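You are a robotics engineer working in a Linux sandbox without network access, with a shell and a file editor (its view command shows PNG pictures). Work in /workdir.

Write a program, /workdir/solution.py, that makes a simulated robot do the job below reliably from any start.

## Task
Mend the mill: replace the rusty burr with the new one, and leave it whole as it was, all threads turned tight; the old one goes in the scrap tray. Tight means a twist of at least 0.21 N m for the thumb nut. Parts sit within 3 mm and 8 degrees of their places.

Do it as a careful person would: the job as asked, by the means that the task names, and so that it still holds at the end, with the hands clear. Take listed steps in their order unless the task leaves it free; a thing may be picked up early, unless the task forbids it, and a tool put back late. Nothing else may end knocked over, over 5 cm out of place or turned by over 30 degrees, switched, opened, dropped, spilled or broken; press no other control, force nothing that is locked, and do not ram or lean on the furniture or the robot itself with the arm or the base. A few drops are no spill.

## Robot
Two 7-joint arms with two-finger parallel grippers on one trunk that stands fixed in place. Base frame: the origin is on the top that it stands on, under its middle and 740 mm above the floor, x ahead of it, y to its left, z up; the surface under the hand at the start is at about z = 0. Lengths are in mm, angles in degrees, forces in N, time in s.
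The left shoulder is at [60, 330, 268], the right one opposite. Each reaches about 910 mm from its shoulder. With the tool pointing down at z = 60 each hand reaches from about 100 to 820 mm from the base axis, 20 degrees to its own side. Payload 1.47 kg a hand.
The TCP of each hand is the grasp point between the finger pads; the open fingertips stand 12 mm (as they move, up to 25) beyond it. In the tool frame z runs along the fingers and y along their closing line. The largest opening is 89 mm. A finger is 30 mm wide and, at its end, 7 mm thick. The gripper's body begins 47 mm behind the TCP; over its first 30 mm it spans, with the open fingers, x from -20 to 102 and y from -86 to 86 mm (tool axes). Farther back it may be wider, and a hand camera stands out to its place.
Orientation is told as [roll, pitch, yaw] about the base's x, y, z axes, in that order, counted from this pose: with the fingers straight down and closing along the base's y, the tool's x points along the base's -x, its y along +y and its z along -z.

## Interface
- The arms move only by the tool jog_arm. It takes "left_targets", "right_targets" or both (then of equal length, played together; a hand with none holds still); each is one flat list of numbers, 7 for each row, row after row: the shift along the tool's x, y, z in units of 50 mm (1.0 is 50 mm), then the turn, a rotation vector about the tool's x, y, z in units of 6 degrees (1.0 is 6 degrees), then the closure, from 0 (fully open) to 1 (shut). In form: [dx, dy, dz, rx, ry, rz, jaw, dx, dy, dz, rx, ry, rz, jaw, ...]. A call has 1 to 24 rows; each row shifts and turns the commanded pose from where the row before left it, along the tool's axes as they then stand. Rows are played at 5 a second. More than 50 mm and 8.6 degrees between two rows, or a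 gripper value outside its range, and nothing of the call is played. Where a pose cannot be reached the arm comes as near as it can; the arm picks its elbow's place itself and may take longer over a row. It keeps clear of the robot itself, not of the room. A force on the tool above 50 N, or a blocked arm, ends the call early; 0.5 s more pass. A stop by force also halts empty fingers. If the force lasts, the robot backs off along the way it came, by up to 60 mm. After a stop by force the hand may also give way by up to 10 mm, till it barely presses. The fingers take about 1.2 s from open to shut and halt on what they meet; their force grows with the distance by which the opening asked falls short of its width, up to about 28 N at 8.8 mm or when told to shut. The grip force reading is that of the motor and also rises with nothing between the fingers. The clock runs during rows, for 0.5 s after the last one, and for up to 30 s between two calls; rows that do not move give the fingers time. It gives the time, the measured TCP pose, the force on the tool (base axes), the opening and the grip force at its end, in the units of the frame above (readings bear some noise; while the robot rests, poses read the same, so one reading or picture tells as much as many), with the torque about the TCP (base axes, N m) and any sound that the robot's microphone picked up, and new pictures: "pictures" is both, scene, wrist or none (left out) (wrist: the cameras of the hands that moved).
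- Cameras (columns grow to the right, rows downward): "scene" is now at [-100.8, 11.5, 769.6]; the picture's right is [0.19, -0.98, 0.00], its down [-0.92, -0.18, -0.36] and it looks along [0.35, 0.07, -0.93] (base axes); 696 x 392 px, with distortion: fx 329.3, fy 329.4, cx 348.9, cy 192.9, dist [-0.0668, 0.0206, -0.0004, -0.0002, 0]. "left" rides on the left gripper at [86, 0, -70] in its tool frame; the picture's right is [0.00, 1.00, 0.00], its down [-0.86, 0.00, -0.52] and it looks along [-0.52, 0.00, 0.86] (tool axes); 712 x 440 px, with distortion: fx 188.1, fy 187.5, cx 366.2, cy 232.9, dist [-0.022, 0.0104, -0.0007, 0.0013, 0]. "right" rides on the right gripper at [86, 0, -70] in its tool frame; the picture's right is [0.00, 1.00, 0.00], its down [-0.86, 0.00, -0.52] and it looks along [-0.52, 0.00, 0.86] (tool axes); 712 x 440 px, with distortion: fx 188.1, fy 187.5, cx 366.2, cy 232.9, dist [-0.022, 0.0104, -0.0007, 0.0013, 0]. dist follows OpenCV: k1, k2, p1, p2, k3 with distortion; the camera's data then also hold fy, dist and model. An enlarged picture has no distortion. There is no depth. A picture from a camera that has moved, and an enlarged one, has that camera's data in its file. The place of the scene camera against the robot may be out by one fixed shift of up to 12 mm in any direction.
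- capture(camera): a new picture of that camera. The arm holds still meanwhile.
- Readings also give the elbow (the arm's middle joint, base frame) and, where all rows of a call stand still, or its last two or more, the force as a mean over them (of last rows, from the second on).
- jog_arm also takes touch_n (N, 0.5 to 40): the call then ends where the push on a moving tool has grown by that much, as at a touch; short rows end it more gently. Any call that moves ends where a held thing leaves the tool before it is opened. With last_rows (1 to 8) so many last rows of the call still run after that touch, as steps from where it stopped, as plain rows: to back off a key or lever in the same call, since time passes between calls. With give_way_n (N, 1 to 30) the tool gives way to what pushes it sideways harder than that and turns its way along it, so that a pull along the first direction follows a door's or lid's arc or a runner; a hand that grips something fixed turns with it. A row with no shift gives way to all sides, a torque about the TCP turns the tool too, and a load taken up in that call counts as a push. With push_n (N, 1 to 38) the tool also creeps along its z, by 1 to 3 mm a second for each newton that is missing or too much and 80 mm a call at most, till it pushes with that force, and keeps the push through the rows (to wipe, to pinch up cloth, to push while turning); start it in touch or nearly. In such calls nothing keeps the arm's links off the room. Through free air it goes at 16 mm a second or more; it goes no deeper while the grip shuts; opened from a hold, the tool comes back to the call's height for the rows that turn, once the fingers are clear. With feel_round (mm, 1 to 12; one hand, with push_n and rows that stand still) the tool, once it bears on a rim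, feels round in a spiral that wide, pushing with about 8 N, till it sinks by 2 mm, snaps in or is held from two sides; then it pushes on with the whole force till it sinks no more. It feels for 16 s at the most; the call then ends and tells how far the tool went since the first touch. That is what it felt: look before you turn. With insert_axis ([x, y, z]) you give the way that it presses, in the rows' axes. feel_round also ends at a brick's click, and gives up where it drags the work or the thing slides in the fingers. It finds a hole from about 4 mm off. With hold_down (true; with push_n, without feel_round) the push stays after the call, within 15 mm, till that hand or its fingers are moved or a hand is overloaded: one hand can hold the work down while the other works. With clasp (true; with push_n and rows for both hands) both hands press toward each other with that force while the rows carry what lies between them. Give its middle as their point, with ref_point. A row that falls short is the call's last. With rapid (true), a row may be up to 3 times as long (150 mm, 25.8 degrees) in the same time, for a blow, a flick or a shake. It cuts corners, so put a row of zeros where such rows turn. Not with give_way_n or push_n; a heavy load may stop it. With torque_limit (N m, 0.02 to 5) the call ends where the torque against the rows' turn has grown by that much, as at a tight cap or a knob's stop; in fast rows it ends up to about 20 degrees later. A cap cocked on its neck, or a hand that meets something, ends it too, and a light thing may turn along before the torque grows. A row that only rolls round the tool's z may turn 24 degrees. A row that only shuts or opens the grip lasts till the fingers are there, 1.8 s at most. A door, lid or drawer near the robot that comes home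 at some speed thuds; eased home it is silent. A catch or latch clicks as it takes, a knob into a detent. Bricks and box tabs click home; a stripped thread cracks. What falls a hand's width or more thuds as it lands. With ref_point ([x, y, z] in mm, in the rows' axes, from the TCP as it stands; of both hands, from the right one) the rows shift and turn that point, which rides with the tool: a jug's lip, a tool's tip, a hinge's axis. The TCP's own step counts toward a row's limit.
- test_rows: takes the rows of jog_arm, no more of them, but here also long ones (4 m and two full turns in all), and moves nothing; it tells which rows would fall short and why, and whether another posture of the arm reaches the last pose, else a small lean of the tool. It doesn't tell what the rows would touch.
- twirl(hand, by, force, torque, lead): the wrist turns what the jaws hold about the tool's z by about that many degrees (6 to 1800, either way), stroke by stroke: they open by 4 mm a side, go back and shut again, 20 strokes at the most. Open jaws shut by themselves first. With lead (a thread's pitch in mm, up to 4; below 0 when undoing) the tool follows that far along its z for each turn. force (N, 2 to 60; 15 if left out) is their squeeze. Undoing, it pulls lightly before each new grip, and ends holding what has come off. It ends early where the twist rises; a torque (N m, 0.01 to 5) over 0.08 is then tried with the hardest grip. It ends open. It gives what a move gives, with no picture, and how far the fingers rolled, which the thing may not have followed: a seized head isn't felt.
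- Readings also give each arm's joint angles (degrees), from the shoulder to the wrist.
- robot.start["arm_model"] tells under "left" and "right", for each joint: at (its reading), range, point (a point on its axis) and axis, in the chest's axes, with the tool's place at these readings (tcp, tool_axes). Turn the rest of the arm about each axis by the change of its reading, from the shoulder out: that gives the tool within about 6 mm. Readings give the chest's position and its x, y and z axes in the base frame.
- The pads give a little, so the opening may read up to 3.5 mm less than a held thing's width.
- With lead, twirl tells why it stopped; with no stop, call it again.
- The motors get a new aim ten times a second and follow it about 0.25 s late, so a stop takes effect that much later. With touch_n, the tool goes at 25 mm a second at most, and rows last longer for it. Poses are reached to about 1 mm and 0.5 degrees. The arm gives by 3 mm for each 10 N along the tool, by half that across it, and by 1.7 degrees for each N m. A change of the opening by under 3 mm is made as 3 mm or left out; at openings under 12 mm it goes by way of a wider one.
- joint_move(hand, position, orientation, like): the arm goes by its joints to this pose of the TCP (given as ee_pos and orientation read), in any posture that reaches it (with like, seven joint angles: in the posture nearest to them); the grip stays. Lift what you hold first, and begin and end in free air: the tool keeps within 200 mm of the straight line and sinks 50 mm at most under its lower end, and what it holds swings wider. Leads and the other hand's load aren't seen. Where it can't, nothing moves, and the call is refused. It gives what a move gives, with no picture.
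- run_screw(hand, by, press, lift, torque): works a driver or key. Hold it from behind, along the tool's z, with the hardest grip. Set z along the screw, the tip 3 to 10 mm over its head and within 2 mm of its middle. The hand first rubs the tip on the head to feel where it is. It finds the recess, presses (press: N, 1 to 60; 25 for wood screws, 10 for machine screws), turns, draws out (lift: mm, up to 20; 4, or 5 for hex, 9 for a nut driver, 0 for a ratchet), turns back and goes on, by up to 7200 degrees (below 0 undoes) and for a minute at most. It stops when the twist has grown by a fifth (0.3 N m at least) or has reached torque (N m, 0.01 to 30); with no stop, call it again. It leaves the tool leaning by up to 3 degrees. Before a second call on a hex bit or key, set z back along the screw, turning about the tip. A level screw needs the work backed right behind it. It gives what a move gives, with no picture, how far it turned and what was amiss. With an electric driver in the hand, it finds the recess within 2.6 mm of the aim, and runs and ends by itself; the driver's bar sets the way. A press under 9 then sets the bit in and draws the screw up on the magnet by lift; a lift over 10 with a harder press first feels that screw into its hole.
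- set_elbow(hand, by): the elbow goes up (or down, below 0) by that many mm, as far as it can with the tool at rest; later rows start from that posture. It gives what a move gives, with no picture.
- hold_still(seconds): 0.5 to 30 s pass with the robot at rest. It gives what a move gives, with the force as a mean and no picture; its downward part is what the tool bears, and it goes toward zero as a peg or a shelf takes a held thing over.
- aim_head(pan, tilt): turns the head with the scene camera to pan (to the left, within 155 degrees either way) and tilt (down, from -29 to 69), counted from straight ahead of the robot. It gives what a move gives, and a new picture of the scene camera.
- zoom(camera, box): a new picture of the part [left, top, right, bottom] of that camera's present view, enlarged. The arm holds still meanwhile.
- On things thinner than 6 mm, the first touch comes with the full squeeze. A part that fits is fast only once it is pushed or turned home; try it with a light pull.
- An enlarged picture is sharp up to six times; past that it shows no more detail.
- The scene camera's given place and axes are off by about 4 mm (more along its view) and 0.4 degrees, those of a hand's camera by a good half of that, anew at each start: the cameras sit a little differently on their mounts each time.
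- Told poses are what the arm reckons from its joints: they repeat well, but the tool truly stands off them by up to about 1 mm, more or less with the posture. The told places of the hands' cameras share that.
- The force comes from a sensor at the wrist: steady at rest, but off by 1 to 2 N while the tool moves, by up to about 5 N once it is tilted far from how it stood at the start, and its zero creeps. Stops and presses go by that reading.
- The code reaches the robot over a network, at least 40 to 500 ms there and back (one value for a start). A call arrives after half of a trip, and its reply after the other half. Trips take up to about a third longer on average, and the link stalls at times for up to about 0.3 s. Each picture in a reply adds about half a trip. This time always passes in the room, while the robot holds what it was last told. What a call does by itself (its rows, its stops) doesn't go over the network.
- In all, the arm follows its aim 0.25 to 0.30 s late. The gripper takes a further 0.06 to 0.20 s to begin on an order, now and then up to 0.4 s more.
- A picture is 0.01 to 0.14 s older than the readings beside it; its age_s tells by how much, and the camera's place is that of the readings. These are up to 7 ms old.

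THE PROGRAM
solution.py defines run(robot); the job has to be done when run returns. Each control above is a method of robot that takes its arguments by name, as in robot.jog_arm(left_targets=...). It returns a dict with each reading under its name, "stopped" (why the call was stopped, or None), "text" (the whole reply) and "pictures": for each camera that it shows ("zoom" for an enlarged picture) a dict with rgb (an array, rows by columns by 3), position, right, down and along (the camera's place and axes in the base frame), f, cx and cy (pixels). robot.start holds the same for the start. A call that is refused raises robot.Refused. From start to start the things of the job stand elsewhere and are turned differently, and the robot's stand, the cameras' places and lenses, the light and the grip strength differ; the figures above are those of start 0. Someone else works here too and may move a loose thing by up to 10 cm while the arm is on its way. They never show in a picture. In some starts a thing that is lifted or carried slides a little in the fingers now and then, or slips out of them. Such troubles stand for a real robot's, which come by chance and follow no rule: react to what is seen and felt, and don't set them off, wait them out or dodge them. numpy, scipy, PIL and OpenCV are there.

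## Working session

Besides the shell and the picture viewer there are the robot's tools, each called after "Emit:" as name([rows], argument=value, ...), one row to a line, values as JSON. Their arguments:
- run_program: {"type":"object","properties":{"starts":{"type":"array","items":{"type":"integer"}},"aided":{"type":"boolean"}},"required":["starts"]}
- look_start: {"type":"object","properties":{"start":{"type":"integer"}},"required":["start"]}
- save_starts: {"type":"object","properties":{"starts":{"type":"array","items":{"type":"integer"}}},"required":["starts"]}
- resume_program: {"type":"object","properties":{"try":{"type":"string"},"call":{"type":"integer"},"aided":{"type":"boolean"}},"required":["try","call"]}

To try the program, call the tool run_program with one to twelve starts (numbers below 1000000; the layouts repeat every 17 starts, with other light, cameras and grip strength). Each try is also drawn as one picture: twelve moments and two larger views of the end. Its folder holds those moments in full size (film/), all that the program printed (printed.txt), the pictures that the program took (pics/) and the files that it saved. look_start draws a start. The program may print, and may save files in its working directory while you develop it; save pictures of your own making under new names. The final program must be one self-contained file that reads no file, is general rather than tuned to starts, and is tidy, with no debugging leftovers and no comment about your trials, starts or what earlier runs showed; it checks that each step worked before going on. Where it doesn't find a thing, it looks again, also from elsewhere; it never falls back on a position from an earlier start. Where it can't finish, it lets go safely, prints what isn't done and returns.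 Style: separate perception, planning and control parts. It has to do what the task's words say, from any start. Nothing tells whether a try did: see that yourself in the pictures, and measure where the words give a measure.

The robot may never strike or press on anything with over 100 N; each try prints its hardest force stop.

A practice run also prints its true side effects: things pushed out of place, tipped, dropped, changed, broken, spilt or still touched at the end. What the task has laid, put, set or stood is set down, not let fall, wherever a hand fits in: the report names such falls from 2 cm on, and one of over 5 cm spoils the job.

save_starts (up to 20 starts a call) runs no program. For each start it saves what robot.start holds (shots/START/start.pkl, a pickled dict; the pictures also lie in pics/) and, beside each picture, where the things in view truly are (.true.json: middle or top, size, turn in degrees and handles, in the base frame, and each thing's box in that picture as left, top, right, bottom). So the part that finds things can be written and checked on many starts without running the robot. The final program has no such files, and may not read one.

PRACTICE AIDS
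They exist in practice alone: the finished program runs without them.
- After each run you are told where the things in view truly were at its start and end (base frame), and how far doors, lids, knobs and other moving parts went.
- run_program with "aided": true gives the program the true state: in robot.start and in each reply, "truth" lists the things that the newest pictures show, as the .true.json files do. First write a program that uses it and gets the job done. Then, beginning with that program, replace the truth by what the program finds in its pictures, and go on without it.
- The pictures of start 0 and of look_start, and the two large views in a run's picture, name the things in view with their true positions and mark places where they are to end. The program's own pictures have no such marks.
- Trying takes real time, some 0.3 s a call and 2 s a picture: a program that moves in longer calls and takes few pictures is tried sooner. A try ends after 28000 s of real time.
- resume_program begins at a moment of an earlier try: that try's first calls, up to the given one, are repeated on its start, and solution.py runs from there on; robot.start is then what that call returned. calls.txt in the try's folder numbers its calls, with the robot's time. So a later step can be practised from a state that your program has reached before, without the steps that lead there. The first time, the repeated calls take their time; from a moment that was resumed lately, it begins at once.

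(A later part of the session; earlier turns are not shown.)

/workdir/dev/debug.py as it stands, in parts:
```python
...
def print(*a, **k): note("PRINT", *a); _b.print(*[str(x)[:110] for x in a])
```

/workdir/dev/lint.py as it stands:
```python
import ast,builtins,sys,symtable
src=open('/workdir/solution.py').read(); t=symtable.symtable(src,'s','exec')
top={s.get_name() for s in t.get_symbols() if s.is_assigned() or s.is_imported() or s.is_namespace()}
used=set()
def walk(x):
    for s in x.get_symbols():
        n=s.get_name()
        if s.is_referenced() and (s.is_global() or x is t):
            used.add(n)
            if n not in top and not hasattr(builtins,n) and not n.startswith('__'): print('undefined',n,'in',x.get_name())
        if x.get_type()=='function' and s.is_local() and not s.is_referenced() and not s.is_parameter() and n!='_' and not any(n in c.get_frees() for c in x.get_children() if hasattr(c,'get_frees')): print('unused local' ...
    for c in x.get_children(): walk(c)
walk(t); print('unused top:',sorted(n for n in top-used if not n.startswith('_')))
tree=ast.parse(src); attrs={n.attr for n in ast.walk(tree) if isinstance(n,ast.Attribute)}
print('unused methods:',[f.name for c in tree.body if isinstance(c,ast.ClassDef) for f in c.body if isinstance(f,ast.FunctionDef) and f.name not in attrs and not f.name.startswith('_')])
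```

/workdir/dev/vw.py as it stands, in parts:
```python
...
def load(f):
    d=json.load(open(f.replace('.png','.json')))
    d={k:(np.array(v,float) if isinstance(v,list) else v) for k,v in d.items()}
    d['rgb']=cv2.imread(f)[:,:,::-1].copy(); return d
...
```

```bash
cd /workdir; cat dev/h_tip.py dev/debug.py dev/build.sh dev/resume.sh; ls runs | tail -20; ls runs/036_start4 runs/036_start4/pics | head -150
```

```text
def wrist(arm):
    r = arm.reach; m = r.model
    points = np.array([*m["point"], m["tcp"]], float); axes = np.array(m["axis"], float)
    for i, change in enumerate(np.radians(np.subtract(arm.joints, m["at"]))):
        turn = Rotation.from_rotvec(axes[i] * change / np.linalg.norm(axes[i])).as_matrix().T
        points[i + 1:] = (points[i + 1:] - points[i]) @ turn + points[i]; axes[i + 1:] = axes[i + 1:] @ turn
    return points[[3, 5, 6]] + r.chest
_rel = Repair.release
def rel(self, part, place, z):
    if place == "lost":
        note("wrist", *wrist(self.arm)); self.robot.aim_head(pan=float(np.clip(bearing(self.arm.position + (100, 0, 0)), -60, 60)), tilt=69); self.robot.capture(camera=self.arm.side)
    _rel(self, part, place, z)
Repair.release = rel
_park = Repair.park
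_dropped = set()
def drop(self, part, taker=None):
    if part.kind in _dropped or part.kind not in DROPS: return _park(self, part, taker)
    _dropped.add(part.kind)
    arm = self.arm
    goal = parking_stances(self.bench, arm.reach, part, arm.stance, arm.reach)[0]
    h = self.bench.safe_height() + part.grip_offset[2]
    arm.to_height(h); self.use(arm, goal)
    path = routes(self.bench, arm.reach, arm.stance, np.array([*goal[:2], h, goal[3]]), hand_discs(part.kind.width, part))[0]
    rows = arm.rows(path, 28, 8); arm.jaw = 1 - (part.kind.width + 10) / 88.8
    k = 1 + (int(self.robot.start["right_ee_pos"][0]) + len(part.kind.name)) % 4
    for r in rows[-k:]: r[6] = arm.jaw
    try: arm.play(rows)
    except Setback: pass
    arm.rest(2)
    part.foot, part.place = arm.position + arm.axes @ part.grip_offset, "lost"
    note("DROPPED", part.kind.name, part.foot)
Repair.park = drop
DROPS = (CRANK,)
def closeup(job, part):
    job.reach_for(job.arm, part); job.look_between_fingers(part); v = job.arm.look(part.foot + (0, 0, part.kind.top), 22)
    note("CLOSEUP", part.kind.name, part.foot, part.yaw)
def flip(job, kind):
    part = job.bench.parts[kind]
    if kind is not NUT: closeup(job, part)
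    part.lie = OVERTURNED[kind]; job.take_fallen(part)
    job.persist(lambda: job.bring(kind, "table"))
    closeup(job, part)
def run(robot):
    job = Repair(_Spy(robot)); s = job.steps
    job.steps = s[:3] + [("flip", partial(flip, job, NUT))] + s[3:5] + [("flip", partial(flip, job, COLLAR))] + s[5:7] + [("flip", partial(flip, job, BUSH))]
    job.do()


# ---- development only
np.set_printoptions(precision=2, suppress=True, linewidth=200)
_T = [0.0]
def _f(x):
    if isinstance(x, (float, np.floating)): return f"{x:.2f}"
    if isinstance(x, (list, tuple)): return "(" + " ".join(map(_f, x)) + ")"
    return str(x)
def note(*a): print(f"[{_T[0]:.0f} c{_N[0]}]", *map(_f, a))
_N = [0]
class _Spy:
    def __init__(s, r): s._r = r
    def __getattr__(s, k):
        v = getattr(s._r, k)
        if k in ("start", "Refused"): return v
        def call(**kw):
            _N[0] += 1
            try: out = v(**kw)
            except s._r.Refused as e:
                note("REFUSED", k, str(e)[:200]); raise
            _T[0] = out.get("time", _T[0])
            if k == "test_rows" and "fall short" in out["text"]: note("  test:", out["text"][:150])
            if k != "test_rows":
                extra = [t for t in out["text"].split("\n") if any(w in t for w in ("sound", "heard", "thud", "click", "crack", "out of reach"))]
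                if extra: note("  !!", extra)
                if out["stopped"] and "asked" not in out["stopped"]: note("  STOP", out["stopped"])
            return out
        return call
_run = run
def run(robot): _run(_Spy(robot))

import pickle as _pk, sys as _sys, types as _ty, io as _io
_KINDS = {k.name: k for k in (NUT, CRANK, COLLAR, HOPPER, BUSH, OLD_BURR, NEW_BURR)}
_CLS = {c.__name__: c for c in (Arm, Reach, Part, Bench, Sighting, Camera, View)}
_LIES = [l for ls in LIES.values() for l in ls]
def _enc(o):
    if isinstance(o, Lie): return ("__lie", _LIES.index(o))
    if isinstance(o, Kind): return ("__kind", o.name)
    if type(o).__name__ in _CLS: return ("__obj", type(o).__name__, {k: _enc(v) for k, v in vars(o).items() if k != "robot"})
    if isinstance(o, dict): return ("__dict", type(o) is Counter, [(_enc(k), _enc(v)) for k, v in o.items()])
    if isinstance(o, (list, tuple)): return ("__seq", isinstance(o, tuple), [_enc(v) for v in o])
    return o
def _dec(o):
    if not isinstance(o, tuple): return o
    if o[0] == "__kind": return _KINDS[o[1]]
    if o[0] == "__lie": return _LIES[o[1]]
    if o[0] == "__obj":
        x = object.__new__(_CLS[o[1]]); x.__dict__.update({k: _dec(v) for k, v in o[2].items()}); return x
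    if o[0] == "__dict":
        d = {_dec(k): _dec(v) for k, v in o[2]}; return Counter(d) if o[1] else d
    s = [_dec(v) for v in o[2]]; return tuple(s) if o[1] else s
def checkpoint(job):
    st = dict(arms=job.arms, arm=job.arms.index(job.arm), worker=job.arms.index(job.worker), balks=job.balks, bench=job.bench,
              stroke=job.stroke, left=len(job.steps), n=_N[0])
    _pk.dump(_enc(st), open(f"state_{_N[0]}.pkl", "wb"))
    note("== next:", job.steps[0][0] if job.steps else "end")
def restored(robot, blob):
    st = _dec(_pk.loads(blob)); robot = _Spy(robot); _N[0] = st["n"]
    class R: start = dict(pictures={})
    A = Arm.__init__; Arm.__init__ = lambda *a: None
    job = Repair(R); Arm.__init__ = A
    job.robot, job.arms = robot, st["arms"]
    for a in job.arms: a.robot = robot
    job.arm, job.worker = job.arms[st["arm"]], job.arms[st["worker"]]
    job.balks, job.bench, job.stroke = st["balks"], st["bench"], st["stroke"]
    job.steps = job.steps[len(job.steps) - st["left"]:]
    return job
_persist = Repair.persist
def _p(self, step):
    def s():
        try: step()
        except Setback: raise
        except Exception:
            import traceback; traceback.print_exc(); raise
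    return _persist(self, s)
Repair.persist = _p
def true(job, name):
    r = job.robot._r.capture(camera="scene") if False else job.robot.capture(camera=job.arm.side)
    t = r.get("truth") or []
    t = t.get("things", t) if isinstance(t, dict) else t
    return next((x for x in t if x.get("name") == name), None)
import builtins as _b
_LOG = []
def note(*a): _LOG.append(f"[{_T[0]:.0f} c{_N[0]}] " + " ".join(map(_f, a))); open("log.txt", "a").write(_LOG[-1] + "\n")
def print(*a, **k): note("PRINT", *a); _b.print(*[str(x)[:110] for x in a])
#!/bin/bash
# build.sh [extra dev files...]
cd /workdir; cat src/*.py dev/debug.py "$@" > solution.py; python3 dev/lint.py; python3 -c "import ast;ast.parse(open('/workdir/solution.py').read())"; wc -l solution.py
#!/bin/bash
# resume.sh runs/X/state_N.pkl [extra.py defining go(job)]
cd /workdir; python3 - "$@" <<'P'
import sys,base64,zlib
b=base64.b85encode(zlib.compress(open(sys.argv[1],'rb').read())).decode()
x=open(sys.argv[2]).read() if len(sys.argv)>2 else 'def go(job): job.do()\n'
open('/tmp/res.py','w').write(f"import base64,zlib\n_B={b!r}\n{x}\ndef run(robot): go(restored(robot, zlib.decompress(base64.b85decode(_B))))\n")
P
dev/build.sh /tmp/res.py
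031_start7
032_start5
033_start10
033_start11
033_start12
033_start13
033_start14
033_start9
034_start0
034_start12
034_start2
034_start4
034_start6
034_start7
035_start0
035_start12
035_start2
036_start0
036_start4
036_start8
runs/036_start4:
calls.txt
film
film.png
log.txt
pics
printed.txt
solution.py
state_121.pkl
state_185.pkl
state_201.pkl
state_215.pkl
state_342.pkl
state_357.pkl
state_372.pkl
state_466.pkl
state_56.pkl
state_9.pkl

runs/036_start4/pics:
000_left.json
000_left.png
000_right.json
000_right.png
000_scene.json
000_scene.png
009_scene.json
009_scene.png
010_zoom.json
010_zoom.png
011_zoom.json
011_zoom.png
015_right.json
015_right.png
022_zoom.json
022_zoom.png
030_zoom.json
030_zoom.png
034_zoom.json
034_zoom.png
037_zoom.json
037_zoom.png
041_zoom.json
041_zoom.png
045_zoom.json
045_zoom.png
054_zoom.json
054_zoom.png
057_zoom.json
057_zoom.png
061_zoom.json
061_zoom.png
064_zoom.json
064_zoom.png
068_zoom.json
068_zoom.png
168_scene.json
168_scene.png
169_right.json
169_right.png
178_zoom.json
178_zoom.png
182_zoom.json
182_zoom.png
200_scene.json
200_scene.png
201_right.json
201_right.png
209_zoom.json
209_zoom.png
214_zoom.json
214_zoom.png
220_zoom.json
220_zoom.png
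222_zoom.json
222_zoom.png
240_zoom.json
240_zoom.png
261_zoom.json
261_zoom.png
267_zoom.json
267_zoom.png
269_zoom.json
269_zoom.png
285_zoom.json
285_zoom.png
289_zoom.json
289_zoom.png
296_zoom.json
296_zoom.png
298_zoom.json
298_zoom.png
315_scene.json
315_scene.png
316_right.json
316_right.png
324_zoom.json
324_zoom.png
328_zoom.json
328_zoom.png
348_zoom.json
348_zoom.png
364_scene.json
364_scene.png
365_right.json
365_right.png
373_zoom.json
373_zoom.png
377_zoom.json
377_zoom.png
381_zoom.json
381_zoom.png
387_zoom.json
387_zoom.png
390_zoom.json
390_zoom.png
427_zoom.json
427_zoom.png
433_zoom.json
433_zoom.png
435_zoom.json
435_zoom.png
451_scene.json
451_scene.png
452_right.json
452_right.png
460_zoom.json
460_zoom.png
464_zoom.json
464_zoom.png
483_zoom.json
483_zoom.png
498_scene.json
498_scene.png
499_right.json
499_right.png
507_zoom.json
507_zoom.png
511_zoom.json
511_zoom.png
517_zoom.json
517_zoom.png
519_zoom.json
519_zoom.png
```

```bash
cd /workdir; for s in 4 8; do echo == $s; grep -v "twist" runs/036_start$s/log.txt | cut -c1-220; done
```

```text
== 4
[12 c9] survey 3 [ 225.01 -197.43    6.12] [182.4  -1.6   0. ] [218.05 132.16   0.  ]
[12 c9] == next: measure the mill
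[50 c37] mill right [ 211.78 -200.06    0.  ] [0.77 0.6  1.56] 0.18 5 (-264.25 -24.25)
[76 c56] mill right [ 211.93 -199.89    0.  ] [ 0.02 -0.03 -0.  ] 0.09 5 (-264.25 -24.25)
[76 c56] == next: take off the thumb nut
[196 c112] lift thumb nut [ 0.1   0.09 33.8 ] 65.99
[215 c120] set down thumb nut [ 319.94 -299.88   33.8   156.56] True -0.70
[217 c121] == next: flip
[230 c127] lift thumb nut [ 5.53 -0.88 28.88] 0.00
[243 c133] leaning [  6.1  281.49  75.  ] [  40.5  -60.3  -80.8  159.2    5.4   56.8 -104.2] [ 340.1 -299.9  183.6] 27.90
[253 c135] tipped True [  65.7  -61.4 -119.   154.8   -5.8   38.9 -120.8] [ 340.6 -300.4   24. ] [ 0.5 -0.7  0.3]
[253 c135] wrist [  -8.92 -594.38  385.89] [ 242.73 -496.2   161.37] [ 318.8  -435.51   85.92]
[269 c145] spot thumb nut ([ 342.7  -282.04    0.  ] [ -1.6 -10.    0. ] 84.00 0.77 0)
[273 c149] spot thumb nut ([ 343.1  -281.64    0.  ] [0.4 0.4 0. ] 82.00 0.78 0)
[289 c154] lift thumb nut [-2.37 -0.29 29.57] 0.00
[307 c161] leaning [  6.1  281.49  75.  ] [  40.   -55.1  -79.2  158.7   11.8   57.9 -109.8] [ 340.3 -300.   183.9] 27.90
[316 c163] tipped True [  68.7  -58.  -119.3  154.5    1.4   39.1 -126.3] [ 341.2 -298.7   23.7] [ 1.  -0.5  0.6]
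[316 c163] wrist [   7.55 -590.74  401.46] [ 248.75 -494.25  165.05] [ 319.95 -434.15   84.54]
[332 c173] spot thumb nut ([ 342.18 -288.62    0.  ] [ -2.72 -15.73   0.  ] 0.00 0.78 None)
[336 c177] spot thumb nut ([ 342.47 -288.15    0.  ] [0.29 0.47 0.  ] 0.00 0.81 None)
[348 c183] between thumb nut ([ 0.07  0.38 -0.  ] 98.80 0.94)
[350 c185] CLOSEUP thumb nut [ 342.32 -288.51    0.  ] -98.80
[350 c185] == next: take off the crank
[364 c192] lift crank [-0.14 -0.11 26.4 ] 0.00
[373 c195]   !! (heard: thud)
[376 c196] DROPPED crank [ 280.24 -359.77  134.5 ]
[380 c201] spot crank ([ 365.01 -363.48    0.  ] [  84.77   -3.71 -134.5 ] 174.37 0.85 None)
[380 c201] == next: take off the notched collar
[396 c207] lift notched collar [-0.08 -0.04 27.8 ] -60.00
[410 c214] set down notched collar [320.06 -99.94  27.8  251.5 ] True -0.10
[411 c215] == next: flip
[416 c220] spot notched collar ([320.06 -99.95   0.  ] [-0.39  0.1   0.  ] 12.07 0.62 None)
[427 c226] between notched collar None
[429 c228] CLOSEUP notched collar [320.06 -99.95   0.  ] -47.93
[442 c234] PRINT Setback: the fingers did not meet the notched collar
[453 c243] spot notched collar ([ 332.5  -173.78    0.  ] [ 12.43 -73.83   0.  ] 13.23 0.64 None)
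[460 c247] spot notched collar ([ 332.85 -173.24    0.  ] [0.35 0.54 0.  ] 13.58 0.63 None)
[472 c253] between notched collar ([ 0.32  0.41 -0.  ] 120.12 0.85)
[474 c255] CLOSEUP notched collar [ 333.26 -173.56    0.  ] -106.30
[487 c261] lift notched collar [ 6.5   0.34 28.06] 0.00
[502 c268] leaning [ -9.94 406.    75.  ] [  -0.9   11.3  -40.7  134.5   67.6   85.4 -146.4] [ 460.4 -400.   164.1] 38.00
[511 c270] tipped True [  -6.9   37.1  -33.2  129.3   80.    88.  -164.7] [ 460.7 -399.3   24.1] [0.8 0.1 0. ]
[511 c270] wrist [ 266.86 -383.88  475.24] [ 360.42 -568.52  191.46] [ 402.78 -523.54   84.95]
[526 c280] spot notched collar ([ 470.67 -383.18    0.  ] [-2.2 -9.4  0. ] 68.00 0.72 0)
[530 c284] spot notched collar ([ 470.47 -383.38    0.  ] [-0.2 -0.2  0. ] 70.00 0.71 0)
[544 c289] lift notched collar [11.17  0.26 26.94] -180.00
[560 c296] set down notched collar [312.14 -52.07  26.94 136.08] True -0.14
[570 c302] spot notched collar ([319.89 -60.84   0.  ] [-0.8 -0.8  0. ] 132.00 0.86 0)
[585 c307] lift notched collar [-4.76 -0.25 30.39] -0.00
[601 c314] leaning [ -9.94 406.    75.  ] [  11.2   14.   -53.5  134.1   69.6   88.7 -147.5] [ 461.5 -399.5  165.4] 37.20
[610 c316] tipped True [   0.    40.7  -40.8  128.8   83.1   93.3 -165.7] [ 460.9 -400.5   23.7] [ 0.6 -0.7  0.3]
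[610 c316] wrist [ 281.26 -364.2   464.26] [ 361.85 -570.42  191.58] [ 403.79 -525.18   85.01]
[624 c326] spot notched collar ([ 465.72 -395.35    0.  ] [ -5.8 -18.4   0. ] 0.00 0.86 1)
[629 c330] spot notched collar ([ 464.45 -395.45    0.  ] [-1.26 -0.1   0.  ] 1.50 0.60 None)
[633 c334] spot notched collar ([ 464.59 -394.85    0.  ] [0.14 0.6  0.  ] 1.16 0.57 None)
[644 c340] between notched collar ([ 0.21  0.64 -0.  ] 120.16 0.71)
[646 c342] CLOSEUP notched collar [ 464.81 -395.49    0.  ] -118.68
[646 c342] == next: take off the hopper
[661 c349] lift hopper [-0.4   0.33 63.4 ] 0.00
[678 c356] set down hopper [339.51 -80.19  63.4  341.76] True 0.10
[679 c357] == next: take off the bush
[694 c364] lift bush [-0.76 -0.34 27.1 ] -60.00
[711 c371] set down bush [ 300.5  -460.66   27.1   151.53] True 0.10
[713 c372] == next: flip
[717 c377] spot bush ([ 300.75 -460.09    0.  ] [0.15 0.26 0.  ] 0.00 0.87 None)
[728 c383] between bush ([-0.03  0.24 -0.  ] -211.80 0.99)
[730 c385] CLOSEUP bush [ 300.61 -460.28    0.  ] 211.80
[743 c391] lift bush [-0.74  0.53 28.97] 0.00
[756 c397] leaning [-41.21 318.89 -75.  ] [-32.3  -3.7  29.4 149.1 -56.7  80.9 148.1] [ 300.3 -539.5  163.6] 18.10
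[765 c399] tipped True [-28.9  26.9  23.3 143.1 -70.3  79.4 171.9] [ 300.7 -539.8   24.1] [-1.  -0.3  0.1]
[765 c399] wrist [ 223.79 -396.58  507.51] [ 376.89 -360.13  193.49] [ 361.25 -416.65   85.21]
[780 c409] spot bush ([ 294.26 -555.01    0.  ] [5.6 8.  0. ] 62.00 0.88 0)
[784 c413] spot bush ([ 294.06 -554.61    0.  ] [-0.2  0.4  0. ] 66.00 0.89 0)
[799 c418] lift bush [ 8.66  0.98 27.51] -180.00
[811 c425] set down bush [ 254.97 -447.11   27.51  241.16] True -0.11
[821 c431] spot bush ([ 259.95 -439.53    0.  ] [-0.8 -0.2  0. ] 62.00 0.90 0)
[836 c436] lift bush [-3.11 -0.26 30.38] 0.00
[847 c442] leaning [-46.58 261.73 -95.  ] [-76.2   2.1  68.8 143.3 -42.1  93.9 156.5] [ 240.6 -519.9  165.7] 17.60
[856 c444] tipped True [-32.1  28.2  21.1 139.7 -51.5  82.2 175.3] [ 239.9 -520.5   24.1] [-1.5  0.   0.4]
[856 c444] wrist [ 223.96 -410.41  503.11] [ 388.7  -394.45  193.3 ] [ 347.27 -435.38   84.8 ]
[873 c454] spot bush ([ 226.7  -530.84    0.  ] [7.42 6.29 0.  ] 0.00 0.59 None)
[876 c458] spot bush ([ 226.61 -530.7     0.  ] [-0.1   0.14  0.  ] 0.00 0.67 None)
[887 c464] between bush ([0.38 0.25 0.  ] -38.27 0.71)
[889 c466] CLOSEUP bush [ 226.65 -531.15    0.  ] 38.27
[889 c466] == next: end
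[894 c469] PRINT The mill is mended.
== 8
[12 c9] survey 3 [153.43  68.09  -0.15] [228.8 265.6   0. ] [269.49  46.98   0.  ]
[12 c9] == next: measure the mill
[47 c37] mill left [149.86  61.54   0.  ] [-1.19  1.15  0.03] 0.15 5 (-296.23 -146.23)
[66 c56] mill left [149.66  61.71   0.  ] [ 0.06 -0.05  0.  ] 0.16 5 (-296.23 -146.23)
[66 c56] == next: take off the thumb nut
[205 c137] lift thumb nut [-0.2  -0.22 34.5 ] -10.84
[220 c146] set down thumb nut [159.83 -80.25  34.5  103.71] True -0.60
[222 c147] == next: flip
[234 c153] lift thumb nut [ 4.93 -0.02 27.88] 0.00
[248 c159] leaning [-77.99 480.52  95.  ] [ 85.5  29.8  20.7 102.1 -59.3 100.5 142.5] [ 160.4 -141.1  182.4] 28.00
[257 c161] tipped True [ 94.5  47.4   8.3  99.2 -58.3  87.9 153.1] [ 160.5 -140.7   24.2] [-0.1  0.5  0.4]
[257 c161] wrist [ 32.7   80.54 427.97] [ -37.31 -165.46  187.46] [  30.75 -180.6    85.85]
[272 c170] spot thumb nut ([ 176.75 -136.06    0.  ] [-10.   -3.4   0. ] 20.00 0.79 0)
[276 c174] spot thumb nut ([ 177.15 -136.26    0.  ] [ 0.4 -0.2  0. ] 18.00 0.85 0)
[291 c179] lift thumb nut [-2.53  0.12 30.  ] 0.00
[307 c186] leaning [-77.99 480.52  95.  ] [ 96.7  28.2   7.1 102.6 -55.   96.6 140.1] [ 160.4 -140.2  184.5] 28.00
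[316 c188] tipped True [ 96.7  47.4   5.9  99.2 -57.   87.  152.6] [ 160.4 -140.2   23.9] [-0.1  0.6  0.2]
[316 c188] wrist [ 25.29  81.33 427.77] [ -39.79 -164.71  185.92] [  28.93 -180.3    84.83]
[332 c198] spot thumb nut ([ 169.67 -137.63    0.  ] [-16.    -5.08   0.  ] 0.00 0.74 None)
[339 c202] spot thumb nut ([ 169.33 -137.99    0.  ] [-0.33 -0.36  0.  ] 0.00 0.82 None)
[350 c208] between thumb nut ([-0.58  0.16  0.  ] 162.89 0.87)
[351 c210] CLOSEUP thumb nut [ 169.71 -137.52    0.  ] -162.89
[351 c210] == next: take off the crank
[370 c218] lift crank [ 0.4  -0.42 26.8 ] 0.00
[378 c221]   !! (heard: thud)
[381 c222] DROPPED crank [401.58 258.75 135.7 ]
[388 c227] spot crank None
[398 c231] spot crank None
[410 c235] spot crank ([473.9  341.61   0.  ] [  72.32   82.87 -135.7 ] 324.47 0.61 None)
[410 c235] == next: take off the notched collar
[426 c242] lift notched collar [-0.01 -0.05 28.1 ] -30.00
[440 c249] set down notched collar [360.02 239.96  28.1  193.3 ] True -0.10
[442 c250] == next: flip
[446 c255] spot notched collar ([359.87 239.77   0.  ] [0.2 0.  0. ] 14.19 0.67 None)
[456 c261] between notched collar ([-0.45  0.19 -0.  ] 150.05 0.84)
[458 c263] CLOSEUP notched collar [359.49 239.47   0.  ] -135.76
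[470 c269] lift notched collar [ 6.5  -0.66 28.77] 0.00
[482 c275] leaning [-12.34 327.57 -95.  ] [  83.4  -38.4 -100.2  136.9   20.5   71.7 -127.2] [380.3 259.8 163.7] 38.10
[491 c277] tipped True [ 102.6  -53.4 -124.9  134.1    9.4   56.9 -133.5] [380.6 259.5  24.4] [ 0.4 -0.3  1.3]
[491 c277] wrist [157.23 567.6  418.5 ] [387.49 470.7  171.81] [420.73 389.79  85.01]
[508 c287] spot notched collar ([372.27 240.87   0.  ] [-0.4  9.2  0. ] 70.00 0.81 0)
[511 c291] spot notched collar ([372.07 240.67   0.  ] [-0.2 -0.2  0. ] 72.00 0.88 0)
[525 c296] lift notched collar [-4.78 -0.21 31.03] 0.00
[534 c302] leaning [-12.34 327.57 -95.  ] [  85.7  -32.7 -102.7  136.1   25.2   74.4 -130.9] [380.4 259.9 165.9] 37.10
[543 c304] tipped True [ 105.4  -50.6 -127.3  133.7   13.2   58.  -136.3] [379.6 260.1  23.7] [ 0.1 -0.5  1.2]
[543 c304] wrist [165.74 556.62 429.31] [390.31 470.18 173.65] [420.44 391.16  84.03]
[559 c314] spot notched collar ([377.39 252.63   0.  ] [ 5.54 17.83  0.  ] 10.47 0.60 None)
[566 c318] spot notched collar ([376.67 252.37   0.  ] [-0.72 -0.26  0.  ] 10.86 0.62 None)
[576 c324] between notched collar ([-0.19 -0.15 -0.  ] -60.25 0.71)
[578 c326] CLOSEUP notched collar [376.91 252.37   0.  ] 70.61
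[578 c326] == next: take off the hopper
[596 c334] lift hopper [-0.31  0.15 62.8 ] 0.00
[616 c343] set down hopper [ 240.07 -260.34   62.8    76.97] True 0.30
[618 c344] == next: take off the bush
[635 c352] lift bush [-0.07  0.08 27.5 ] -120.00
[652 c360] set down bush [180.1  -60.04  27.5  107.1 ] True 0.10
[654 c361] == next: flip
[658 c366] spot bush ([180.13 -60.5    0.  ] [ 0.11 -0.19  0.  ] 0.00 0.99 None)
[668 c372] between bush ([-0.28 -0.04  0.  ] -227.00 1.00)
[670 c374] CLOSEUP bush [180.08 -60.22   0.  ] 227.00
[682 c380] lift bush [-0.39 -0.   29.54] 0.00
[696 c387] leaning [   5.71  301.5  -135.  ] [-93.4  90.7  91.2 113.9 -24.9 107.9 -96.6] [359.9 359.5 165. ] 18.50
[705 c389] tipped True [ -92.1   97.8   76.8  110.7  -39.6  103.1 -106.6] [359.6 360.1  24. ] [-0.1 -0.6  1.2]
[705 c389] wrist [100.54 620.32 216.28] [440.97 573.84 144.09] [446.44 465.98  84.76]
[721 c399] spot bush ([349.33 346.8    0.  ] [6.8 7.4 0. ] 50.00 0.85 0)
[724 c403] spot bush ([348.53 346.6    0.  ] [-0.8 -0.2  0. ] 50.00 0.88 0)
[738 c408] lift bush [-2.79 -0.21 30.96] 0.00
[747 c414] leaning [   5.71  301.5  -135.  ] [-93.6  88.5  90.4 114.  -23.7 107.1 -97.8] [360.4 360.  166.2] 17.50
[756 c416] tipped True [ -91.7   95.9   75.9  110.9  -38.4  101.8 -107.4] [360.4 360.3  24.1] [ 0.  -0.7  1. ]
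[756 c416] wrist [102.33 621.5  225.08] [440.95 573.28 145.87] [446.89 466.2   85.16]
[772 c426] spot bush ([349.02 346.13   0.  ] [5.6  6.98 0.  ] 0.00 0.58 None)
[779 c430] spot bush ([348.7  346.31   0.  ] [-0.33  0.18  0.  ] 0.00 0.58 None)
[788 c436] between bush ([-0.33  0.15  0.  ] -50.96 0.74)
[790 c438] CLOSEUP bush [348.96 346.06   0.  ] 50.96
[790 c438] == next: end
[794 c441] PRINT The mill is mended.
```

```bash
cd /workdir; cat dev/mont.py; cat dev/vw.py; python3 - <<'E'
import json,glob
for r in ('036_start0','036_start4','036_start8'):
    L=[]
    for f in sorted(glob.glob(f'runs/{r}/pics/*_zoom.json')):
        j=json.load(open(f)); L.append((f.split('/')[-1][:3], round(j['f']), round(j['position'][2])))
    print(r,[l for l in L if l[2]<125])
E
grep CLOSEUP runs/036_start0/log.txt
```

```text
import sys, glob
from PIL import Image
def mont(files,out,cols=3,scale=1.0,rot=0):
    ims=[Image.open(f).convert('RGB') for f in files]
    if rot: ims=[i.rotate(rot) for i in ims]
    w=int(max(i.width for i in ims)*scale); h=int(max(i.height for i in ims)*scale)
    rows=(len(ims)+cols-1)//cols
    W=Image.new('RGB',(w*cols,h*rows))
    for k,i in enumerate(ims): W.paste(i.resize((int(i.width*scale),int(i.height*scale))),((k%cols)*w,(k//cols)*h))
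    W.save(out)
if __name__=='__main__':
    mont(sys.argv[5:],sys.argv[1],int(sys.argv[2]),float(sys.argv[3]),int(sys.argv[4]))
import numpy as np, cv2, json, glob
def load(f):
    d=json.load(open(f.replace('.png','.json')))
    d={k:(np.array(v,float) if isinstance(v,list) else v) for k,v in d.items()}
    d['rgb']=cv2.imread(f)[:,:,::-1].copy(); return d
def proj(c,P):
    d=np.asarray(P,float)-c['position']; w=d@c['along']
    x=d@c['right']/w; y=d@c['down']/w
    if 'dist' in c:
        k1,k2,p1,p2,k3=c['dist']; r2=x*x+y*y; g=1+k1*r2+k2*r2*r2+k3*r2**3
        x,y=x*g+2*p1*x*y+p2*(r2+2*x*x), y*g+p1*(r2+2*y*y)+2*p2*x*y
    return np.stack([c['f']*x+c['cx'],c.get('fy',c['f'])*y+c['cy']],-1)
def rect(c,xy,z,half,n=640,gamma=0.6,grid=5):
    t=(np.arange(n)-(n-1)/2)*2*half/n
    X,Y=np.meshgrid(xy[0]+t,xy[1]-t)
    uv=proj(c,np.stack([X,Y,np.full_like(X,z)],-1)).astype(np.float32)
    im=cv2.remap(c['rgb'],uv[...,0],uv[...,1],cv2.INTER_CUBIC)
    im=(255*(im/255.)**gamma).astype(np.uint8)
    for k in range(-int(half//grid),int(half//grid)+1):
        u=int(round((n-1)/2+k*grid*n/2/half)); L=14 if k%2==0 else 7
        cv2.line(im,(u,0),(u,L),(255,0,0)); cv2.line(im,(0,u),(L,u),(255,0,0))
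        for j in range(-int(half//grid),int(half//grid)+1):
            v=int(round((n-1)/2+j*grid*n/2/half)); cv2.circle(im,(u,v),1 if (k or j) else 3,(0,255,255),-1)
    return im
def sheet(ims,cols,out):
    h=max(i.shape[0] for i in ims); w=max(i.shape[1] for i in ims); rows=-(-len(ims)//cols)
    W=np.zeros((h*rows,w*cols,3),np.uint8)
    for k,i in enumerate(ims): W[k//cols*h:k//cols*h+i.shape[0],k%cols*w:k%cols*w+i.shape[1]]=i
    cv2.imwrite(out,W[:,:,::-1])
036_start0 [('216', 666, 100), ('219', 1119, 100), ('318', 670, 98), ('320', 1113, 98), ('346', 673, 98), ('348', 1113, 98), ('486', 662, 97), ('488', 1119, 97), ('528', 673, 98), ('530', 1119, 98), ('573', 660, 98), ('575', 1118, 98), ('666', 663, 98), ('668', 1118, 98)]
036_start4 [('220', 667, 101), ('222', 1127, 101), ('267', 666, 97), ('269', 1119, 97), ('296', 670, 98), ('298', 1127, 98), ('387', 666, 98), ('390', 1119, 98), ('433', 656, 98), ('435', 1118, 98), ('517', 653, 98), ('519', 1118, 98)]
036_start8 [('244', 670, 100), ('246', 1119, 100), ('302', 666, 97), ('304', 1113, 97), ('368', 670, 98), ('370', 1128, 98), ('418', 656, 98), ('420', 1127, 98), ('484', 660, 98), ('486', 1119, 98)]
[294 c184] CLOSEUP thumb nut [ 270.62 -275.15    0.  ] -31.95
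[466 c278] CLOSEUP notched collar [320.8    0.44   0.  ] -97.59
[504 c305] CLOSEUP notched collar [375.1 -53.9   0. ] -128.14
[742 c439] CLOSEUP notched collar [404.36 -67.46   0.  ] 126.00
[820 c479] CLOSEUP notched collar [385.46 -68.75   0.  ] 113.02
[890 c522] CLOSEUP bush [299.99   0.12   0.  ] -96.00
[1039 c613] CLOSEUP bush [ 313.7  -122.22    0.  ] -68.81
```

```bash
cd /workdir; P0=runs/036_start0/pics; P4=runs/036_start4/pics; P8=runs/036_start8/pics; python3 dev/mont.py /tmp/a.png 3 0.8 0 $P0/320_zoom.png $P0/348_zoom.png $P0/488_zoom.png $P0/530_zoom.png $P4/269_zoom.png $P4/298_zoom.png $P4/390_zoom.png $P8/304_zoom.png $P8/370_zoom.png;  python3 dev/mont.py /tmp/b.png 3 0.8 0 $P0/575_zoom.png $P4/435_zoom.png $P8/420_zoom.png $P0/668_zoom.png $P4/519_zoom.png $P8/486_zoom.png $P0/219_zoom.png $P4/222_zoom.png $P8/246_zoom.png
```

```text
(no output)
```

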